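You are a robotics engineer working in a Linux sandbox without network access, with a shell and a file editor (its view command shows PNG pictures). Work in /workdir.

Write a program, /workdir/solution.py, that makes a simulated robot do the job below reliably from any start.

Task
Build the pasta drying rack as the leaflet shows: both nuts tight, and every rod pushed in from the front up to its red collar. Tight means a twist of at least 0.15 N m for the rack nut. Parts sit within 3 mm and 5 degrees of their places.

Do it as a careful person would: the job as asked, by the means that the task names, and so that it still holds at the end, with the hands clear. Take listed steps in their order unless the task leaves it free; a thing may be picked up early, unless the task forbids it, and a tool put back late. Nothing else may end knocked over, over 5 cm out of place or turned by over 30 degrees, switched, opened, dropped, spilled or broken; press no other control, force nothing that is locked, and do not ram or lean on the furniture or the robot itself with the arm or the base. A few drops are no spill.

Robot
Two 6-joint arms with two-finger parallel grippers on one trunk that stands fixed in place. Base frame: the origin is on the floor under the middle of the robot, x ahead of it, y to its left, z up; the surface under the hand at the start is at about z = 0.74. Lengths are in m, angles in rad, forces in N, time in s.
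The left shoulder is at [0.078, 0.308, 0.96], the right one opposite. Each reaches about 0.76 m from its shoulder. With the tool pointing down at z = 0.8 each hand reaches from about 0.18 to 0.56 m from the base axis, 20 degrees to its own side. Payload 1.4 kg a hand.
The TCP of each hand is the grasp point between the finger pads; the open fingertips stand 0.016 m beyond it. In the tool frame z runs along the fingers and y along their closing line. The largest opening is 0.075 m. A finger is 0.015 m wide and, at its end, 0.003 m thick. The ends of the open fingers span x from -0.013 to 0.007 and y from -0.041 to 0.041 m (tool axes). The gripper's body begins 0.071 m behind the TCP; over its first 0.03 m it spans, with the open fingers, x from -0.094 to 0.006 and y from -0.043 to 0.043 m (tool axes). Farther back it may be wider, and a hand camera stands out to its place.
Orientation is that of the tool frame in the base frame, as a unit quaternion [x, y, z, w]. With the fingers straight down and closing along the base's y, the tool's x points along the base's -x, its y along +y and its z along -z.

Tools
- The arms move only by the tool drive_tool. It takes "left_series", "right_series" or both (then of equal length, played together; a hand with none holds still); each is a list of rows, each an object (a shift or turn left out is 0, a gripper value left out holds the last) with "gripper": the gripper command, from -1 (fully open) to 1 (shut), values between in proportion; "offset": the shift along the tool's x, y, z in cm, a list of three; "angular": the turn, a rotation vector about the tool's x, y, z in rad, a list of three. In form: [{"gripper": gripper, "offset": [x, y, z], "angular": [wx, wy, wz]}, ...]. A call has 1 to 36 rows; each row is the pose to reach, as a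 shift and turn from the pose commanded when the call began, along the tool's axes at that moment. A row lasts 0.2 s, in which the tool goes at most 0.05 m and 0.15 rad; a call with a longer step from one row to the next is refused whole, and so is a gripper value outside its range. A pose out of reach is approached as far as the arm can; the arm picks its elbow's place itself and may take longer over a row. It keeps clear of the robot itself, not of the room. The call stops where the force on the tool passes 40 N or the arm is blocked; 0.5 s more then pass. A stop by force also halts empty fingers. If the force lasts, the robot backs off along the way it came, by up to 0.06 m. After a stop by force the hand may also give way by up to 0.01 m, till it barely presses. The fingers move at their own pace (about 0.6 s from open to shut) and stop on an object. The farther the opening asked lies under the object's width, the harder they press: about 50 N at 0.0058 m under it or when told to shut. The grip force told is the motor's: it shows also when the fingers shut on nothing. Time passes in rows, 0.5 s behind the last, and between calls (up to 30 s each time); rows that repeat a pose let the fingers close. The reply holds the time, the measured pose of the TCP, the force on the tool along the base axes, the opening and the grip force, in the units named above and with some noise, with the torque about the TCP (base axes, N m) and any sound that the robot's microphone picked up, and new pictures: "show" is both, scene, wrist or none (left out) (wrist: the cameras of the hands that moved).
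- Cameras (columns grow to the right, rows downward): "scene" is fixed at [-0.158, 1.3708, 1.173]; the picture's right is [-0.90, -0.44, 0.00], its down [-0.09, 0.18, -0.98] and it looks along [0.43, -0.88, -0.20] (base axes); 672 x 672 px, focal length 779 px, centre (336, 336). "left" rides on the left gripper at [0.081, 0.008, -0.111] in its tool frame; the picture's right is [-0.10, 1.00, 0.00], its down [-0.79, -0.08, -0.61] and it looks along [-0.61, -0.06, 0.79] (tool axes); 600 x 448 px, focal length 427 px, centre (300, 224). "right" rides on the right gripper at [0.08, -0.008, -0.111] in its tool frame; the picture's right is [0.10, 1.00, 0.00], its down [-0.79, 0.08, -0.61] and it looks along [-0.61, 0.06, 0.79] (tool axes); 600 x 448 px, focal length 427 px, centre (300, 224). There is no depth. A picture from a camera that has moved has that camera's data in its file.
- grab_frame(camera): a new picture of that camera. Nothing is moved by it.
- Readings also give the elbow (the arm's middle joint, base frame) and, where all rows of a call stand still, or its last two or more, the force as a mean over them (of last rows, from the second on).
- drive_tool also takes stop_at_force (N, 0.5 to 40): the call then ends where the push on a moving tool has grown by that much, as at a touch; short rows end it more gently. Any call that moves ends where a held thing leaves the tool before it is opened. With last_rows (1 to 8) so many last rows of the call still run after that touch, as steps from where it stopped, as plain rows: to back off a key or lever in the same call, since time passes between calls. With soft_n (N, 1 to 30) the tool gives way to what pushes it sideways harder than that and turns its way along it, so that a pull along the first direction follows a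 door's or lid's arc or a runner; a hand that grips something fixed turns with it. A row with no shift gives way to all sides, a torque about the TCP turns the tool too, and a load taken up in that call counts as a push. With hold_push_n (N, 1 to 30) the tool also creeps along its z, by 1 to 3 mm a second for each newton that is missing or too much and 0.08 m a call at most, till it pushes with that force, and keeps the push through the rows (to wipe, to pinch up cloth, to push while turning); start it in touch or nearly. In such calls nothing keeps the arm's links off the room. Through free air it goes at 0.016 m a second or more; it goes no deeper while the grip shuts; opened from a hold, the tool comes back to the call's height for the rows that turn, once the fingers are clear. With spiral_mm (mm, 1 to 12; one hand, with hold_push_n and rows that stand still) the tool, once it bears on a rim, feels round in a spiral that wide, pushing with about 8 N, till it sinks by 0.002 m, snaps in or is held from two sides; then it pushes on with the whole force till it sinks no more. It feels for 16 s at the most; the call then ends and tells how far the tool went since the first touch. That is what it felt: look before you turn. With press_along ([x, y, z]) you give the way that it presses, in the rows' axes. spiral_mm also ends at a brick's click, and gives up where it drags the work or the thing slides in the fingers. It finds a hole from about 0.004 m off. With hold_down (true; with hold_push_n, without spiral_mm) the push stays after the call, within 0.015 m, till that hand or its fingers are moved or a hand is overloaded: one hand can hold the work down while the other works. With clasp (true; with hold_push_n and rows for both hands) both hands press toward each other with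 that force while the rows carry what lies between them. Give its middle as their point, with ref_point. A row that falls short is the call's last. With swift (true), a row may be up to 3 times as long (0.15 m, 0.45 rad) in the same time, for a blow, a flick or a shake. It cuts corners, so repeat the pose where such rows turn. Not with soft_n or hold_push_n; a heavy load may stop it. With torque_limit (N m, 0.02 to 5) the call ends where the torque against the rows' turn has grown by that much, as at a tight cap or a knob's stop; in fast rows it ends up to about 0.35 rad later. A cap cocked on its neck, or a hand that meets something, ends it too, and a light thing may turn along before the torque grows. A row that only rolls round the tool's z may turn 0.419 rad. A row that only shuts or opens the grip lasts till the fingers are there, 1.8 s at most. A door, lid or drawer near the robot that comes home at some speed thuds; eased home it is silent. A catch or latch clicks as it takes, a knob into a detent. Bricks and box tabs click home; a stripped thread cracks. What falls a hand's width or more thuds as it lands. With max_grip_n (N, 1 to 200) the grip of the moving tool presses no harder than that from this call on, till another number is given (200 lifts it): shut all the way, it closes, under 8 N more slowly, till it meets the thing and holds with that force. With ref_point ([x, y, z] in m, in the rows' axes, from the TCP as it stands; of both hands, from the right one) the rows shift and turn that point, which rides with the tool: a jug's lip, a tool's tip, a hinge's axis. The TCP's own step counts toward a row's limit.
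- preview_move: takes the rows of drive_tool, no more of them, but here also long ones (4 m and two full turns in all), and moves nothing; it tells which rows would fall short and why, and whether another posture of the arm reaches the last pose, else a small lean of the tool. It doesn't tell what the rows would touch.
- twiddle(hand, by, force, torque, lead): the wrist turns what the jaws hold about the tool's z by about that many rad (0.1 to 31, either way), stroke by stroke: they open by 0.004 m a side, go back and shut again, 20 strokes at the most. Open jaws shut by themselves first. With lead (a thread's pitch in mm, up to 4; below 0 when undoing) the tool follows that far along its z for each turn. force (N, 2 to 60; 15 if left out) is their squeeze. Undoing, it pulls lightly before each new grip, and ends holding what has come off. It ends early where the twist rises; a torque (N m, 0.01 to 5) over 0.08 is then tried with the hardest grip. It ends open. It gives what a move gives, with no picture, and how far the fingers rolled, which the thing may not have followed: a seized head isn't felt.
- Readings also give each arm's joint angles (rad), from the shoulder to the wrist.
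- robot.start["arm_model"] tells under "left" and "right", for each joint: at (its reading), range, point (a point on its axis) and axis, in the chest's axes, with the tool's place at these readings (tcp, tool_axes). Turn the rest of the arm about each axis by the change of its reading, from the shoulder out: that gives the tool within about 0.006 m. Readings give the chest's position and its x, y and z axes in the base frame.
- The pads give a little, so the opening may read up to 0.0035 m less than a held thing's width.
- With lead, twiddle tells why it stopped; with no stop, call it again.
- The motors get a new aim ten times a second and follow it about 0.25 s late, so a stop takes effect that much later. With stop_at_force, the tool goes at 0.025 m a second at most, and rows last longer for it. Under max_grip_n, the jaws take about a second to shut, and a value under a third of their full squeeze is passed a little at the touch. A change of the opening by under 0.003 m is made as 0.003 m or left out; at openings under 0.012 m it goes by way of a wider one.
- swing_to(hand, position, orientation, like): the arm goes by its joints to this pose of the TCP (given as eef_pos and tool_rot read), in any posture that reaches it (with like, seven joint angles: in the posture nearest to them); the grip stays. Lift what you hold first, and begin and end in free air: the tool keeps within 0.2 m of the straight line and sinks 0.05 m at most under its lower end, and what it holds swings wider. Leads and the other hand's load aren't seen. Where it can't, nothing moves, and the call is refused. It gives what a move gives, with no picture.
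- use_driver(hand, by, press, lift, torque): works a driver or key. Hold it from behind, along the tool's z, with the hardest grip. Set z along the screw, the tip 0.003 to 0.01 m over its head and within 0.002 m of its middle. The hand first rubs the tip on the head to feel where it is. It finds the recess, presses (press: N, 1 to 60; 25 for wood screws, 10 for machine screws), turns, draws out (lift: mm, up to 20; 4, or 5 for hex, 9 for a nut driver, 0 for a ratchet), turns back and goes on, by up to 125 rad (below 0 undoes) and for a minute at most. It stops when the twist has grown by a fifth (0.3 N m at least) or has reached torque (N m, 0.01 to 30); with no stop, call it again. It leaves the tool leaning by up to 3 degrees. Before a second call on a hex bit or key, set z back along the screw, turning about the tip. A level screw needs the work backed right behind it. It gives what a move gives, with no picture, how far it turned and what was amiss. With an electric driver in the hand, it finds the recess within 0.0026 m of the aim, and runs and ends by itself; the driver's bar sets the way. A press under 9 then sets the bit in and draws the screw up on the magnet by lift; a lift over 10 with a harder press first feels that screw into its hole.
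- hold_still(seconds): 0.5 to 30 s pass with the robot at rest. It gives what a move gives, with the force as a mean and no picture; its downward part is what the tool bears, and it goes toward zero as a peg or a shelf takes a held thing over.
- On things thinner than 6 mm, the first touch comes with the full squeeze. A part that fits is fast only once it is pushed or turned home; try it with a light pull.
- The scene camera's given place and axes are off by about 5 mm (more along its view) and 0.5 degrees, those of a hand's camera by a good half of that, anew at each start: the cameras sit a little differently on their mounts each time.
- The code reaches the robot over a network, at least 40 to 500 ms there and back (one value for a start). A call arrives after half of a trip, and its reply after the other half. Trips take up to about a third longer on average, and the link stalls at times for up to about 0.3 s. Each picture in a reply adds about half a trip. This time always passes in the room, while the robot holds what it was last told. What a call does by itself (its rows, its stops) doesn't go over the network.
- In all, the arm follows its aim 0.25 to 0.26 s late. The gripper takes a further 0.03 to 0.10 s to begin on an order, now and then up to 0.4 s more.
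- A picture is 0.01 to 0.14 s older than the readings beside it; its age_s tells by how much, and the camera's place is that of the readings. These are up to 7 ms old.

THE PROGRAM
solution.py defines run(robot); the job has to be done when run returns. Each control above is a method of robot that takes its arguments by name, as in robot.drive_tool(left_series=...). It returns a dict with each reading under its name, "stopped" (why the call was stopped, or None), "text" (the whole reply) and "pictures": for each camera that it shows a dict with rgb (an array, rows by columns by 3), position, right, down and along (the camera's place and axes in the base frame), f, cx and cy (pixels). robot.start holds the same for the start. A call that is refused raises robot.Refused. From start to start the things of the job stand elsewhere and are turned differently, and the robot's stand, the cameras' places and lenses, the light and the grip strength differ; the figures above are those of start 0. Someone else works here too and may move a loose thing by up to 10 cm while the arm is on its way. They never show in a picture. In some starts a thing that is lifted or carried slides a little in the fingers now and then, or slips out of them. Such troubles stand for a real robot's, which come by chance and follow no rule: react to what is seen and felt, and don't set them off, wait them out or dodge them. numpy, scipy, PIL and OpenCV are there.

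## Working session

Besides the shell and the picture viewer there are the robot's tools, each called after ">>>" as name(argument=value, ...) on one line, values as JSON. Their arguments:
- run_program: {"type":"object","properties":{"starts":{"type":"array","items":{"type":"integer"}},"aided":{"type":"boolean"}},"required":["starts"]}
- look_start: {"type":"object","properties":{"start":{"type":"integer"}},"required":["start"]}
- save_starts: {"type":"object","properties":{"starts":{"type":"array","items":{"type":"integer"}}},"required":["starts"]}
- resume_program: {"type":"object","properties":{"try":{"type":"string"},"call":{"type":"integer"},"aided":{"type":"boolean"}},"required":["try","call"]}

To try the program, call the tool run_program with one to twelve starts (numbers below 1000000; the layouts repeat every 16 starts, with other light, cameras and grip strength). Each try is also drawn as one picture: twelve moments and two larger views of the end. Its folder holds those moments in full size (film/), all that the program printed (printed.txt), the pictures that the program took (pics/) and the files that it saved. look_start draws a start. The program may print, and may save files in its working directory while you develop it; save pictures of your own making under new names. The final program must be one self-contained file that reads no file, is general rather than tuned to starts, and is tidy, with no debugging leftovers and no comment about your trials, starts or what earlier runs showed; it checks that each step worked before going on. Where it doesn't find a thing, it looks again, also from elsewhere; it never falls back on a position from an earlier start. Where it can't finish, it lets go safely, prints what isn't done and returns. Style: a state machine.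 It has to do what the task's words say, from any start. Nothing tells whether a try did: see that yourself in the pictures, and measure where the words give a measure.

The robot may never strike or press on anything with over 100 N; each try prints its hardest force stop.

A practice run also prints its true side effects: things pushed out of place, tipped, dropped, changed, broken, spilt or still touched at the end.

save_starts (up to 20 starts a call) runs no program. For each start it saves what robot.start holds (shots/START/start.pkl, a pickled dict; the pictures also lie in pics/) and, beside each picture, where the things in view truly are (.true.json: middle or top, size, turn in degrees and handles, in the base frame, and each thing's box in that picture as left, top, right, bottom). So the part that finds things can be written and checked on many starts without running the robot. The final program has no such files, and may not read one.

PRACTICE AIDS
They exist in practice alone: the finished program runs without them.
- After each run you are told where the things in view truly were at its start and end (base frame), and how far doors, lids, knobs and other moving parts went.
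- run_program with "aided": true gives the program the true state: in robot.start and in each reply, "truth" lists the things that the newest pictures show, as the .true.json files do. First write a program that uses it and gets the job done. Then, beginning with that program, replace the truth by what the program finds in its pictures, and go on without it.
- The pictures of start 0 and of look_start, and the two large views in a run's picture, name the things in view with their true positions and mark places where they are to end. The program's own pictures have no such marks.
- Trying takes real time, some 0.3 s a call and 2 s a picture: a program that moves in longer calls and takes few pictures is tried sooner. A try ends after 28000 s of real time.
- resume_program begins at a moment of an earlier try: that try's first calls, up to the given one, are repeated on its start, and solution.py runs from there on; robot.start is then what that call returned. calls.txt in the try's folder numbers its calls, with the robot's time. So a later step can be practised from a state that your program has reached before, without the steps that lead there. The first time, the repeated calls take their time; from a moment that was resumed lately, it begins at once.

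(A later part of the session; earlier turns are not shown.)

>>> run_program(starts=[172,173,174,175,176,177,178,179,180,181,182,183])

```text
start 172: the program ran to its end; ended at 2233 s after 1029 calls; force stops 0; side effects: none; picture: runs/042_start172/film.png
truly, at the start (base frame, m): rack base middle [0.383, 0.125, 0.754], turned 91.0 degrees; rack post middle [0.561, 0.122, 0.87], turned -109.0 degrees; rack post middle [0.502, -0.048, 0.87], turned -109.0 degrees; rack beam middle [0.239, 0.098, 0.752], turned -91.0 degrees; drying rod middle [0.426, 0.494, 0.759], turned -96.0 degrees; drying rod middle [0.423, 0.46, 0.759], turned -96.0 degrees; drying rod middle [0.419, 0.427, 0.759], turned -96.0 degrees; drying rod middle [0.416, 0.395, 0.759], turned -96.0 degrees; drying rod middle [0.43, -0.169, 0.759], turned -100.0 degrees; drying rod middle [0.424, -0.201, 0.759], turned -100.0 degrees; drying rod middle [0.418, -0.234, 0.759], turned -100.0 degrees; drying rod middle [0.412, -0.266, 0.759], turned -100.0 degrees; drying rod middle [0.406, -0.3, 0.759], turned -100.0 degrees; rack nut middle [0.26, 0.415, 0.75], turned -112.0 degrees; rod cradle middle [0.418, -0.234, 0.75], turned -100.0 degrees; post rest middle [0.531, 0.037, 0.753], turned -109.0 degrees
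truly, at the end (base frame, m): rack base middle [0.384, 0.103, 0.754], turned 91.0 degrees; rack post middle [0.382, 0.289, 0.872], turned -91.0 degrees; rack post middle [0.386, -0.082, 0.872], turned -1.0 degrees; rack beam middle [0.385, 0.104, 0.97], turned 91.0 degrees; drying rod middle [0.383, 0.256, 0.97], turned -89.0 degrees; drying rod middle [0.383, 0.218, 0.97], turned -89.0 degrees; drying rod middle [0.384, 0.18, 0.97], turned -89.0 degrees; drying rod middle [0.384, 0.142, 0.97], turned -89.0 degrees; drying rod middle [0.385, 0.104, 0.97], turned -89.0 degrees; drying rod middle [0.385, 0.066, 0.97], turned -89.0 degrees; drying rod middle [0.386, 0.028, 0.97], turned -89.0 degrees; drying rod middle [0.386, -0.01, 0.97], turned -89.0 degrees; drying rod middle [0.387, -0.048, 0.97], turned -89.0 degrees; rack nut middle [0.382, 0.289, 0.992], turned 176.0 degrees; rack nut middle [0.386, -0.082, 0.992], turned -165.0 degrees; rod cradle middle [0.422, 0.444, 0.75], turned -97.0 degrees
The rack is built.

start 173: the program ran to its end; ended at 2218 s after 1106 calls; force stops 0; side effects: none; picture: runs/042_start173/film.png
truly, at the start (base frame, m): rack base middle [0.373, 0.001, 0.754], turned -87.0 degrees; rack post middle [0.55, 0.02, 0.87], turned -92.0 degrees; rack post middle [0.542, -0.16, 0.87], turned -92.0 degrees; rack beam middle [0.229, 0.007, 0.752], turned -90.0 degrees; drying rod middle [0.431, 0.431, 0.759], turned -108.0 degrees; drying rod middle [0.421, 0.399, 0.759], turned -108.0 degrees; drying rod middle [0.41, 0.367, 0.759], turned -108.0 degrees; drying rod middle [0.4, 0.336, 0.759], turned -108.0 degrees; drying rod middle [0.394, -0.281, 0.759], turned -91.0 degrees; drying rod middle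 [0.394, -0.314, 0.759], turned -91.0 degrees; drying rod middle [0.393, -0.347, 0.759], turned -91.0 degrees; drying rod middle [0.393, -0.38, 0.759], turned -91.0 degrees; drying rod middle [0.392, -0.414, 0.759], turned -91.0 degrees; rack nut middle [0.234, 0.292, 0.75], turned -71.0 degrees; rack nut middle [0.228, -0.253, 0.75], turned -92.0 degrees; rod cradle middle [0.393, -0.348, 0.75], turned -91.0 degrees
truly, at the end (base frame, m): rack base middle [0.373, 0.001, 0.754], turned -87.0 degrees; rack post middle [0.364, 0.186, 0.872], turned -179.0 degrees; rack post middle [0.383, -0.185, 0.872], turned -89.0 degrees; rack beam middle [0.374, 0.001, 0.97], turned -87.0 degrees; drying rod middle [0.366, 0.153, 0.97], turned -87.0 degrees; drying rod middle [0.368, 0.115, 0.97], turned -87.0 degrees; drying rod middle [0.37, 0.077, 0.97], turned -87.0 degrees; drying rod middle [0.372, 0.039, 0.97], turned -87.0 degrees; drying rod middle [0.374, 0.001, 0.97], turned -87.0 degrees; drying rod middle [0.376, -0.037, 0.97], turned -87.0 degrees; drying rod middle [0.377, -0.075, 0.97], turned -87.0 degrees; drying rod middle [0.379, -0.113, 0.97], turned -87.0 degrees; drying rod middle [0.381, -0.151, 0.97], turned -87.0 degrees; rack nut middle [0.364, 0.186, 0.992], turned 6.0 degrees; rack nut middle [0.383, -0.185, 0.992], turned -146.0 degrees; rod cradle middle [0.417, 0.384, 0.75], turned -108.0 degrees
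The rack is built.

start 174: the program ran to its end; ended at 2091 s after 1161 calls; force stops 0; side effects: none; picture: runs/042_start174/film.png
truly, at the start (base frame, m): rack base middle [0.498, 0.167, 0.754], turned -91.0 degrees; rack post middle [0.649, 0.161, 0.87], turned -96.0 degrees; rack post middle [0.631, -0.018, 0.87], turned -96.0 degrees; rack beam middle [0.337, 0.121, 0.752], turned -97.0 degrees; drying rod middle [0.541, 0.564, 0.759], turned -82.0 degrees; drying rod middle [0.545, 0.53, 0.759], turned -82.0 degrees; drying rod middle [0.55, 0.497, 0.759], turned -82.0 degrees; drying rod middle [0.554, 0.464, 0.759], turned -82.0 degrees; drying rod middle [0.574, -0.164, 0.759], turned -111.0 degrees; drying rod middle [0.562, -0.195, 0.759], turned -111.0 degrees; drying rod middle [0.55, -0.226, 0.759], turned -111.0 degrees; drying rod middle [0.538, -0.256, 0.759], turned -111.0 degrees; drying rod middle [0.526, -0.288, 0.759], turned -111.0 degrees; rack nut middle [0.386, 0.42, 0.75], turned -89.0 degrees; rack nut middle [0.41, -0.14, 0.75], turned -98.0 degrees; post rest middle [0.64, 0.071, 0.753], turned -96.0 degrees
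truly, at the end (base frame, m): rack base middle [0.499, 0.136, 0.754], turned -92.0 degrees; rack post middle [0.505, 0.322, 0.872], turned -93.0 degrees; rack post middle [0.493, -0.05, 0.872], turned -4.0 degrees; rack beam middle [0.499, 0.136, 0.97], turned 88.0 degrees; drying rod middle [0.504, 0.288, 0.969], turned -92.0 degrees; drying rod middle [0.503, 0.25, 0.969], turned -92.0 degrees; drying rod middle [0.501, 0.212, 0.969], turned -92.0 degrees; drying rod middle [0.5, 0.174, 0.969], turned -92.0 degrees; drying rod middle [0.499, 0.136, 0.97], turned -92.0 degrees; drying rod middle [0.498, 0.098, 0.97], turned -92.0 degrees; drying rod middle [0.497, 0.06, 0.969], turned -92.0 degrees; drying rod middle [0.495, 0.022, 0.969], turned -92.0 degrees; drying rod middle [0.494, -0.016, 0.969], turned -92.0 degrees; rack nut middle [0.505, 0.322, 0.992], turned -75.0 degrees; rod cradle middle [0.551, 0.512, 0.75], turned -83.0 degrees
The rack is built.

start 175: the program ran to its end; ended at 2187 s after 1063 calls; force stops 0; side effects: none; picture: runs/042_start175/film.png
truly, at the start (base frame, m): rack base middle [0.508, -0.013, 0.754], turned -89.0 degrees; rack post middle [0.616, 0.11, 0.87], turned -89.0 degrees; rack post middle [0.619, -0.07, 0.87], turned -89.0 degrees; rack beam middle [0.356, -0.005, 0.752], turned -95.0 degrees; drying rod middle [0.575, 0.41, 0.759], turned -104.0 degrees; drying rod middle [0.567, 0.377, 0.759], turned -104.0 degrees; drying rod middle [0.558, 0.345, 0.759], turned -104.0 degrees; drying rod middle [0.55, 0.313, 0.759], turned -104.0 degrees; drying rod middle [0.578, -0.313, 0.759], turned -100.0 degrees; drying rod middle [0.573, -0.346, 0.759], turned -100.0 degrees; drying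 rod middle [0.567, -0.378, 0.759], turned -100.0 degrees; drying rod middle [0.561, -0.411, 0.759], turned -100.0 degrees; drying rod middle [0.555, -0.445, 0.759], turned -100.0 degrees; rack nut middle [0.373, 0.258, 0.75], turned -109.0 degrees; rack nut middle [0.353, -0.294, 0.75], turned -152.0 degrees; post rest middle [0.617, 0.02, 0.753], turned -89.0 degrees
truly, at the end (base frame, m): rack base middle [0.508, -0.013, 0.754], turned -89.0 degrees; rack post middle [0.504, 0.173, 0.872], turned -90.0 degrees; rack post middle [0.512, -0.2, 0.872], turned -91.0 degrees; rack beam middle [0.508, -0.013, 0.97], turned 91.0 degrees; drying rod middle [0.505, 0.139, 0.97], turned -89.0 degrees; drying rod middle [0.506, 0.101, 0.97], turned -89.0 degrees; drying rod middle [0.506, 0.063, 0.97], turned -89.0 degrees; drying rod middle [0.507, 0.025, 0.97], turned -89.0 degrees; drying rod middle [0.508, -0.013, 0.97], turned -89.0 degrees; drying rod middle [0.509, -0.051, 0.97], turned -89.0 degrees; drying rod middle [0.509, -0.089, 0.97], turned -89.0 degrees; drying rod middle [0.51, -0.127, 0.97], turned -89.0 degrees; drying rod middle [0.511, -0.165, 0.97], turned -89.0 degrees; rack nut middle [0.504, 0.173, 0.992], turned -110.0 degrees; rack nut middle [0.512, -0.2, 0.992], turned -162.0 degrees; rod cradle middle [0.568, -0.381, 0.75], turned -100.0 degrees
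The rack is built.

start 176: the program ran to its end; ended at 2304 s after 1153 calls; force stops 0; side effects: none; picture: runs/042_start176/film.png
truly, at the start (base frame, m): rack base middle [0.381, -0.014, 0.754], turned 89.0 degrees; rack post middle [0.501, 0.163, 0.87], turned -69.0 degrees; rack post middle [0.567, -0.005, 0.87], turned -69.0 degrees; rack beam middle [0.259, 0.018, 0.752], turned -95.0 degrees; drying rod middle [0.492, 0.373, 0.759], turned -105.0 degrees; drying rod middle [0.483, 0.339, 0.759], turned -105.0 degrees; drying rod middle [0.475, 0.308, 0.759], turned -105.0 degrees; drying rod middle [0.466, 0.276, 0.759], turned -105.0 degrees; drying rod middle [0.433, -0.31, 0.759], turned -105.0 degrees; drying rod middle [0.425, -0.342, 0.759], turned -105.0 degrees; drying rod middle [0.416, -0.374, 0.759], turned -105.0 degrees; drying rod middle [0.407, -0.406, 0.759], turned -105.0 degrees; drying rod middle [0.398, -0.439, 0.759], turned -105.0 degrees; rack nut middle [0.253, 0.316, 0.75], turned -93.0 degrees; rod cradle middle [0.416, -0.374, 0.75], turned -105.0 degrees; rod cradle middle [0.479, 0.324, 0.75], turned -105.0 degrees
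truly, at the end (base frame, m): rack base middle [0.381, -0.014, 0.754], turned 89.0 degrees; rack post middle [0.383, 0.172, 0.872], turned -2.0 degrees; rack post middle [0.379, -0.2, 0.872], turned -93.0 degrees; rack beam middle [0.382, -0.014, 0.97], turned -91.0 degrees; drying rod middle [0.383, 0.138, 0.97], turned -91.0 degrees; drying rod middle [0.383, 0.1, 0.969], turned -91.0 degrees; drying rod middle [0.382, 0.062, 0.969], turned -91.0 degrees; drying rod middle [0.382, 0.024, 0.969], turned -91.0 degrees; drying rod middle [0.382, -0.014, 0.969], turned -91.0 degrees; drying rod middle [0.381, -0.052, 0.969], turned -91.0 degrees; drying rod middle [0.381, -0.09, 0.969], turned -91.0 degrees; drying rod middle [0.38, -0.128, 0.969], turned -91.0 degrees; drying rod middle [0.38, -0.166, 0.969], turned -91.0 degrees; rack nut middle [0.383, 0.172, 0.992], turned -180.0 degrees; rack nut middle [0.379, -0.2, 0.992], turned -157.0 degrees; rod cradle middle [0.416, -0.374, 0.75], turned -105.0 degrees
The rack is built.

start 177: the program ran to its end; ended at 2541 s after 1095 calls; force stops 0; side effects: none; picture: runs/042_start177/film.png
truly, at the start (base frame, m): rack base middle [0.381, 0.093, 0.754], turned -89.0 degrees; rack post middle [0.512, 0.266, 0.87], turned -83.0 degrees; rack post middle [0.533, 0.087, 0.87], turned -83.0 degrees; rack beam middle [0.247, 0.085, 0.752], turned -86.0 degrees; drying rod middle [0.349, 0.527, 0.759], turned -61.0 degrees; drying rod middle [0.366, 0.497, 0.759], turned -61.0 degrees; drying rod middle [0.382, 0.468, 0.759], turned -61.0 degrees; drying rod middle [0.398, 0.439, 0.759], turned -61.0 degrees; drying rod middle [0.428, -0.209, 0.759], turned -101.0 degrees; drying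 rod middle [0.421, -0.241, 0.759], turned -101.0 degrees; drying rod middle [0.415, -0.274, 0.759], turned -101.0 degrees; drying rod middle [0.408, -0.306, 0.759], turned -101.0 degrees; drying rod middle [0.402, -0.34, 0.759], turned -101.0 degrees; rack nut middle [0.214, 0.418, 0.75], turned 84.0 degrees; rack nut middle [0.211, -0.165, 0.75], turned -74.0 degrees; rod cradle middle [0.415, -0.274, 0.75], turned -101.0 degrees
truly, at the end (base frame, m): rack base middle [0.381, 0.093, 0.754], turned -89.0 degrees; rack post middle [0.377, 0.279, 0.872], turned -90.0 degrees; rack beam middle [0.382, 0.093, 0.97], turned 91.0 degrees; drying rod middle [0.378, 0.244, 0.97], turned -89.0 degrees; drying rod middle [0.379, 0.206, 0.97], turned -89.0 degrees; drying rod middle [0.38, 0.168, 0.97], turned -89.0 degrees; drying rod middle [0.381, 0.131, 0.97], turned -89.0 degrees; drying rod middle [0.382, 0.092, 0.97], turned -89.0 degrees; drying rod middle [0.383, 0.054, 0.97], turned -89.0 degrees; drying rod middle [0.384, 0.016, 0.97], turned -89.0 degrees; drying rod middle [0.384, -0.022, 0.97], turned -89.0 degrees; drying rod middle [0.385, -0.059, 0.97], turned -89.0 degrees; rack nut middle [0.377, 0.279, 0.992], turned 100.0 degrees; rack nut middle [0.386, -0.093, 0.992], turned -146.0 degrees; rod cradle middle [0.372, 0.486, 0.75], turned -62.0 degrees; rod cradle middle [0.417, -0.277, 0.75], turned -101.0 degrees
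The rack is built.

start 178: the program ran to its end; ended at 2104 s after 1069 calls; force stops 0; side effects: none; picture: runs/042_start178/film.png
truly, at the start (base frame, m): rack base middle [0.447, 0.044, 0.754], turned -91.0 degrees; rack post middle [0.579, 0.178, 0.87], turned -96.0 degrees; rack post middle [0.56, -0.001, 0.87], turned -96.0 degrees; rack beam middle [0.286, 0.026, 0.752], turned -94.0 degrees; drying rod middle [0.472, 0.473, 0.759], turned -98.0 degrees; drying rod middle [0.467, 0.439, 0.759], turned -98.0 degrees; drying rod middle [0.462, 0.406, 0.759], turned -98.0 degrees; drying rod middle [0.458, 0.373, 0.759], turned -98.0 degrees; drying rod middle [0.503, -0.241, 0.759], turned -87.0 degrees; drying rod middle [0.505, -0.274, 0.759], turned -87.0 degrees; drying rod middle [0.506, -0.307, 0.759], turned -87.0 degrees; drying rod middle [0.508, -0.34, 0.759], turned -87.0 degrees; drying rod middle [0.51, -0.375, 0.759], turned -87.0 degrees; rack nut middle [0.326, 0.309, 0.75], turned -125.0 degrees; rack nut middle [0.341, -0.247, 0.75], turned -88.0 degrees; rod cradle middle [0.465, 0.423, 0.75], turned -98.0 degrees
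truly, at the end (base frame, m): rack base middle [0.447, 0.043, 0.754], turned -91.0 degrees; rack post middle [0.451, 0.229, 0.872], turned -93.0 degrees; rack post middle [0.444, -0.142, 0.872], turned -3.0 degrees; rack beam middle [0.448, 0.044, 0.97], turned -91.0 degrees; drying rod middle [0.45, 0.196, 0.97], turned -91.0 degrees; drying rod middle [0.45, 0.158, 0.97], turned -91.0 degrees; drying rod middle [0.449, 0.12, 0.97], turned -91.0 degrees; drying rod middle [0.448, 0.082, 0.97], turned -91.0 degrees; drying rod middle [0.448, 0.044, 0.97], turned -91.0 degrees; drying rod middle [0.447, 0.006, 0.97], turned -91.0 degrees; drying rod middle [0.447, -0.032, 0.97], turned -91.0 degrees; drying rod middle [0.446, -0.07, 0.97], turned -91.0 degrees; drying rod middle [0.445, -0.108, 0.97], turned -91.0 degrees; rack nut middle [0.451, 0.229, 0.992], turned -178.0 degrees; rack nut middle [0.444, -0.142, 0.992], turned -91.0 degrees; rod cradle middle [0.467, 0.426, 0.75], turned -99.0 degrees
The rack is built.

start 179: the program ran to its end; ended at 2508 s after 1094 calls; force stops 0; side effects: none; picture: runs/042_start179/film.png
truly, at the start (base frame, m): rack base middle [0.475, 0.031, 0.754], turned -89.0 degrees; rack post middle [0.674, 0.164, 0.87], turned -108.0 degrees; rack post middle [0.62, -0.007, 0.87], turned -108.0 degrees; rack beam middle [0.368, 0.031, 0.752], turned -85.0 degrees; drying rod middle [0.548, 0.418, 0.759], turned -90.0 degrees; drying rod middle [0.548, 0.384, 0.759], turned -90.0 degrees; drying rod middle [0.548, 0.351, 0.759], turned -90.0 degrees; drying rod middle [0.548, 0.318, 0.759], turned -90.0 degrees; drying rod middle [0.487, -0.255, 0.759], turned -82.0 degrees; drying rod middle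 [0.492, -0.288, 0.759], turned -82.0 degrees; drying rod middle [0.496, -0.321, 0.759], turned -82.0 degrees; drying rod middle [0.501, -0.353, 0.759], turned -82.0 degrees; drying rod middle [0.505, -0.387, 0.759], turned -82.0 degrees; rack nut middle [0.329, 0.3, 0.75], turned -79.0 degrees; rack nut middle [0.313, -0.265, 0.75], turned -97.0 degrees; rod cradle middle [0.496, -0.321, 0.75], turned -82.0 degrees
truly, at the end (base frame, m): rack base middle [0.475, 0.031, 0.754], turned -89.0 degrees; rack post middle [0.473, 0.217, 0.872], turned -91.0 degrees; rack post middle [0.478, -0.155, 0.872], turned 179.0 degrees; rack beam middle [0.475, 0.03, 0.97], turned 91.0 degrees; drying rod middle [0.474, 0.182, 0.97], turned -89.0 degrees; drying rod middle [0.474, 0.144, 0.97], turned -90.0 degrees; drying rod middle [0.475, 0.106, 0.97], turned -89.0 degrees; drying rod middle [0.475, 0.068, 0.97], turned -89.0 degrees; drying rod middle [0.475, 0.03, 0.97], turned -89.0 degrees; drying rod middle [0.476, -0.008, 0.97], turned -89.0 degrees; drying rod middle [0.476, -0.046, 0.97], turned -89.0 degrees; drying rod middle [0.477, -0.084, 0.97], turned -89.0 degrees; drying rod middle [0.477, -0.122, 0.97], turned -89.0 degrees; rack nut middle [0.473, 0.217, 0.992], turned -134.0 degrees; rack nut middle [0.478, -0.155, 0.992], turned -124.0 degrees; rod cradle middle [0.499, -0.321, 0.75], turned -82.0 degrees
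The rack is built.

start 180: the program ran to its end; ended at 2048 s after 1018 calls; force stops 0; side effects: none; picture: runs/042_start180/film.png
truly, at the start (base frame, m): rack base middle [0.47, 0.021, 0.754], turned -85.0 degrees; rack post middle [0.682, 0.083, 0.87], turned -113.0 degrees; rack post middle [0.611, -0.083, 0.87], turned -113.0 degrees; rack beam middle [0.323, 0.028, 0.752], turned 95.0 degrees; drying rod middle [0.522, 0.4, 0.759], turned -94.0 degrees; drying rod middle [0.52, 0.366, 0.759], turned -94.0 degrees; drying rod middle [0.518, 0.333, 0.759], turned -94.0 degrees; drying rod middle [0.515, 0.3, 0.759], turned -94.0 degrees; drying rod middle [0.474, -0.314, 0.759], turned -91.0 degrees; drying rod middle [0.474, -0.347, 0.759], turned -91.0 degrees; drying rod middle [0.473, -0.38, 0.759], turned -91.0 degrees; drying rod middle [0.472, -0.413, 0.759], turned -91.0 degrees; drying rod middle [0.471, -0.447, 0.759], turned -91.0 degrees; rack nut middle [0.344, 0.312, 0.75], turned -88.0 degrees; rack nut middle [0.389, -0.234, 0.75], turned 46.0 degrees; rod cradle middle [0.519, 0.35, 0.75], turned -94.0 degrees
truly, at the end (base frame, m): rack base middle [0.47, 0.021, 0.754], turned -85.0 degrees; rack post middle [0.453, 0.206, 0.872], turned -87.0 degrees; rack post middle [0.487, -0.164, 0.872], turned -177.0 degrees; rack beam middle [0.47, 0.021, 0.97], turned -85.0 degrees; drying rod middle [0.457, 0.172, 0.969], turned -85.0 degrees; drying rod middle [0.46, 0.134, 0.97], turned -85.0 degrees; drying rod middle [0.464, 0.097, 0.97], turned -85.0 degrees; drying rod middle [0.467, 0.059, 0.97], turned -85.0 degrees; drying rod middle [0.47, 0.021, 0.97], turned -85.0 degrees; drying rod middle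 [0.474, -0.017, 0.97], turned -85.0 degrees; drying rod middle [0.477, -0.055, 0.97], turned -84.0 degrees; drying rod middle [0.481, -0.093, 0.97], turned -85.0 degrees; drying rod middle [0.484, -0.131, 0.97], turned -85.0 degrees; rack nut middle [0.453, 0.206, 0.992], turned -86.0 degrees; rack nut middle [0.487, -0.164, 0.992], turned 79.0 degrees; rod cradle middle [0.474, -0.382, 0.75], turned -91.0 degrees
The rack is built.

start 181: the program ran to its end; ended at 2625 s after 1200 calls; force stops 0; side effects: none; picture: runs/042_start181/film.png
truly, at the start (base frame, m): rack base middle [0.368, 0.14, 0.754], turned -90.0 degrees; rack post middle [0.587, 0.223, 0.87], turned -107.0 degrees; rack post middle [0.534, 0.051, 0.87], turned -107.0 degrees; rack beam middle [0.243, 0.123, 0.752], turned -100.0 degrees; drying rod middle [0.369, 0.548, 0.759], turned -79.0 degrees; drying rod middle [0.376, 0.514, 0.759], turned -79.0 degrees; drying rod middle [0.382, 0.482, 0.759], turned -79.0 degrees; drying rod middle [0.388, 0.449, 0.759], turned -79.0 degrees; drying rod middle [0.439, -0.142, 0.759], turned -106.0 degrees; drying rod middle [0.43, -0.173, 0.759], turned -106.0 degrees; drying rod middle [0.421, -0.205, 0.759], turned -106.0 degrees; drying rod middle [0.413, -0.237, 0.759], turned -106.0 degrees; drying rod middle [0.403, -0.27, 0.759], turned -106.0 degrees; rack nut middle [0.198, 0.451, 0.75], turned -92.0 degrees; rack nut middle [0.251, -0.18, 0.75], turned -77.0 degrees; rod cradle middle [0.421, -0.206, 0.75], turned -106.0 degrees
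truly, at the end (base frame, m): rack base middle [0.392, 0.141, 0.754], turned -93.0 degrees; rack post middle [0.403, 0.326, 0.872], turned -95.0 degrees; rack post middle [0.382, -0.045, 0.872], turned 175.0 degrees; rack beam middle [0.393, 0.141, 0.97], turned -93.0 degrees; drying rod middle [0.401, 0.292, 0.97], turned -93.0 degrees; drying rod middle [0.399, 0.254, 0.97], turned -93.0 degrees; drying rod middle [0.397, 0.216, 0.97], turned -93.0 degrees; drying rod middle [0.395, 0.179, 0.97], turned -93.0 degrees; drying rod middle [0.392, 0.141, 0.97], turned -93.0 degrees; drying rod middle [0.39, 0.103, 0.97], turned -93.0 degrees; drying rod middle [0.388, 0.065, 0.97], turned -93.0 degrees; drying rod middle [0.386, 0.027, 0.97], turned -93.0 degrees; drying rod middle [0.384, -0.011, 0.97], turned -93.0 degrees; rack nut middle [0.403, 0.326, 0.992], turned -80.0 degrees; rack nut middle [0.382, -0.045, 0.992], turned -121.0 degrees; rod cradle middle [0.38, 0.502, 0.75], turned -80.0 degrees
The rack is built.

start 182: the program ran to its end; ended at 2314 s after 1087 calls; force stops 0; side effects: none; picture: runs/042_start182/film.png
truly, at the start (base frame, m): rack base middle [0.395, 0.039, 0.754], turned -92.0 degrees; rack post middle [0.513, 0.151, 0.87], turned -88.0 degrees; rack post middle [0.519, -0.029, 0.87], turned -88.0 degrees; rack beam middle [0.263, 0.085, 0.752], turned -101.0 degrees; drying rod middle [0.367, 0.463, 0.759], turned -73.0 degrees; drying rod middle [0.377, 0.43, 0.759], turned -73.0 degrees; drying rod middle [0.387, 0.399, 0.759], turned -73.0 degrees; drying rod middle [0.397, 0.367, 0.759], turned -73.0 degrees; drying rod middle [0.415, -0.256, 0.759], turned -92.0 degrees; drying rod middle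 [0.414, -0.289, 0.759], turned -92.0 degrees; drying rod middle [0.413, -0.322, 0.759], turned -92.0 degrees; drying rod middle [0.412, -0.355, 0.759], turned -92.0 degrees; drying rod middle [0.411, -0.389, 0.759], turned -92.0 degrees; rack nut middle [0.227, 0.335, 0.75], turned -93.0 degrees; rack nut middle [0.279, -0.17, 0.75], turned -102.0 degrees; rod cradle middle [0.413, -0.322, 0.75], turned -92.0 degrees
truly, at the end (base frame, m): rack base middle [0.395, 0.039, 0.754], turned -92.0 degrees; rack post middle [0.4, 0.224, 0.872], turned -93.0 degrees; rack post middle [0.389, -0.147, 0.872], turned -3.0 degrees; rack beam middle [0.395, 0.038, 0.97], turned -92.0 degrees; drying rod middle [0.399, 0.19, 0.97], turned -92.0 degrees; drying rod middle [0.398, 0.152, 0.97], turned -92.0 degrees; drying rod middle [0.397, 0.114, 0.97], turned -92.0 degrees; drying rod middle [0.396, 0.076, 0.97], turned -92.0 degrees; drying rod middle [0.395, 0.038, 0.97], turned -92.0 degrees; drying rod middle [0.394, 0.0, 0.97], turned -92.0 degrees; drying rod middle [0.392, -0.038, 0.97], turned -92.0 degrees; drying rod middle [0.391, -0.076, 0.97], turned -92.0 degrees; drying rod middle [0.39, -0.114, 0.97], turned -92.0 degrees; rack nut middle [0.4, 0.224, 0.992], turned -168.0 degrees; rack nut middle [0.389, -0.147, 0.992], turned -133.0 degrees; rod cradle middle [0.383, 0.417, 0.75], turned -72.0 degrees
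The rack is built.

start 183: the program ran to its end; ended at 2077 s after 1015 calls; force stops 0; side effects: none; picture: runs/042_start183/film.png
truly, at the start (base frame, m): rack base middle [0.377, -0.053, 0.754], turned -101.0 degrees; rack post middle [0.52, 0.04, 0.87], turned -90.0 degrees; rack post middle [0.52, -0.14, 0.87], turned -90.0 degrees; rack beam middle [0.607, -0.143, 0.752], turned -83.0 degrees; drying rod middle [0.427, 0.342, 0.759], turned -82.0 degrees; drying rod middle [0.432, 0.308, 0.759], turned -82.0 degrees; drying rod middle [0.437, 0.275, 0.759], turned -82.0 degrees; drying rod middle [0.442, 0.242, 0.759], turned -82.0 degrees; drying rod middle [0.395, -0.351, 0.759], turned -91.0 degrees; drying rod middle [0.395, -0.384, 0.759], turned -91.0 degrees; drying rod middle [0.394, -0.417, 0.759], turned -91.0 degrees; drying rod middle [0.393, -0.45, 0.759], turned -91.0 degrees; drying rod middle [0.393, -0.484, 0.759], turned -91.0 degrees; rack nut middle [0.23, 0.258, 0.75], turned -68.0 degrees; rack nut middle [0.218, -0.356, 0.75], turned -121.0 degrees; rod cradle middle [0.394, -0.417, 0.75], turned -91.0 degrees
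truly, at the end (base frame, m): rack base middle [0.377, -0.053, 0.754], turned -101.0 degrees; rack post middle [0.412, 0.13, 0.872], turned -102.0 degrees; rack beam middle [0.377, -0.053, 0.97], turned 79.0 degrees; drying rod middle [0.405, 0.096, 0.97], turned -101.0 degrees; drying rod middle [0.398, 0.059, 0.97], turned -101.0 degrees; drying rod middle [0.391, 0.022, 0.97], turned -101.0 degrees; drying rod middle [0.384, -0.016, 0.97], turned -101.0 degrees; drying rod middle [0.377, -0.053, 0.97], turned -101.0 degrees; drying rod middle [0.369, -0.09, 0.97], turned -101.0 degrees; drying rod middle [0.362, -0.128, 0.97], turned -101.0 degrees; drying rod middle [0.355, -0.165, 0.97], turned -101.0 degrees; drying rod middle [0.348, -0.202, 0.97], turned -101.0 degrees; rack nut middle [0.412, 0.13, 0.992], turned 6.0 degrees; rod cradle middle [0.396, -0.416, 0.75], turned -91.0 degrees; rod cradle middle [0.438, 0.294, 0.75], turned -82.0 degrees
The rack is built.
```

```bash
cd /workdir && ls runs/042_start174 && for s in 174 177 183; do ls runs/042_start$s/pics/*.png | tail -7; done; cat dev/mont.py; cat runs/042_*/printed.txt | sort | uniq -c; grep -il "thud\|crack" runs/042_*/calls.txt; tail -3 runs/042_start174/calls.txt | cut -c1-300
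```

```text
calls.txt
film
film.png
pics
printed.txt
solution.py
runs/042_start174/pics/982_right.png
runs/042_start174/pics/984_right.png
runs/042_start174/pics/986_right.png
runs/042_start174/pics/989_right.png
runs/042_start174/pics/991_right.png
runs/042_start174/pics/993_right.png
runs/042_start174/pics/997_right.png
runs/042_start177/pics/981_right.png
runs/042_start177/pics/989_right.png
runs/042_start177/pics/991_right.png
runs/042_start177/pics/993_right.png
runs/042_start177/pics/995_right.png
runs/042_start177/pics/997_right.png
runs/042_start177/pics/999_right.png
runs/042_start183/pics/985_right.png
runs/042_start183/pics/987_right.png
runs/042_start183/pics/991_right.png
runs/042_start183/pics/994_right.png
runs/042_start183/pics/995_left.png
runs/042_start183/pics/996_scene.png
runs/042_start183/pics/998_left.png
import sys,numpy as np
from PIL import Image,ImageDraw
def mont(ims,out,cols=2,rot=False,scale=1,labels=None):
    ims=[Image.open(i).convert('RGB') if isinstance(i,str) else Image.fromarray(i) for i in ims]
    if rot: ims=[i.rotate(180) for i in ims]
    if scale!=1: ims=[i.resize((int(i.width*scale),int(i.height*scale)),Image.LANCZOS) for i in ims]
    w=max(i.width for i in ims);h=max(i.height for i in ims); rows=(len(ims)+cols-1)//cols
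    M=Image.new('RGB',(w*cols,h*rows))
    for k,i in enumerate(ims):
        M.paste(i,((k%cols)*w,(k//cols)*h))
        if labels: ImageDraw.Draw(M).text(((k%cols)*w+3,(k//cols)*h+3),str(labels[k]),fill=(255,255,0))
    M.save(out)
if __name__=='__main__':
    a=sys.argv[1:]; mont(a[3:],a[0],int(a[1]),False,float(a[2]),[f.split('/')[-1] for f in a[3:]])
     12 The rack is built.
1159 2085.6 s hold_still
1160 2086.7 s hold_still
1161 2091.3 s drive_tool
```

```bash
cd /workdir && F=""; for s in 174 177 183; do F="$F $(ls runs/042_start$s/pics/*.png | sort -t/ -k4,4n | tail -4 | sed -n '1p;3p;4p')"; done; echo $F; python3 dev/mont.py /tmp/m.png 3 0.8 $F
```

```text
runs/042_start174/pics/1199_left.png runs/042_start174/pics/1204_right.png runs/042_start174/pics/1206_right.png runs/042_start177/pics/1137_left.png runs/042_start177/pics/1142_right.png runs/042_start177/pics/1144_right.png runs/042_start183/pics/1051_left.png runs/042_start183/pics/1056_right.png runs/042_start183/pics/1058_right.png
```

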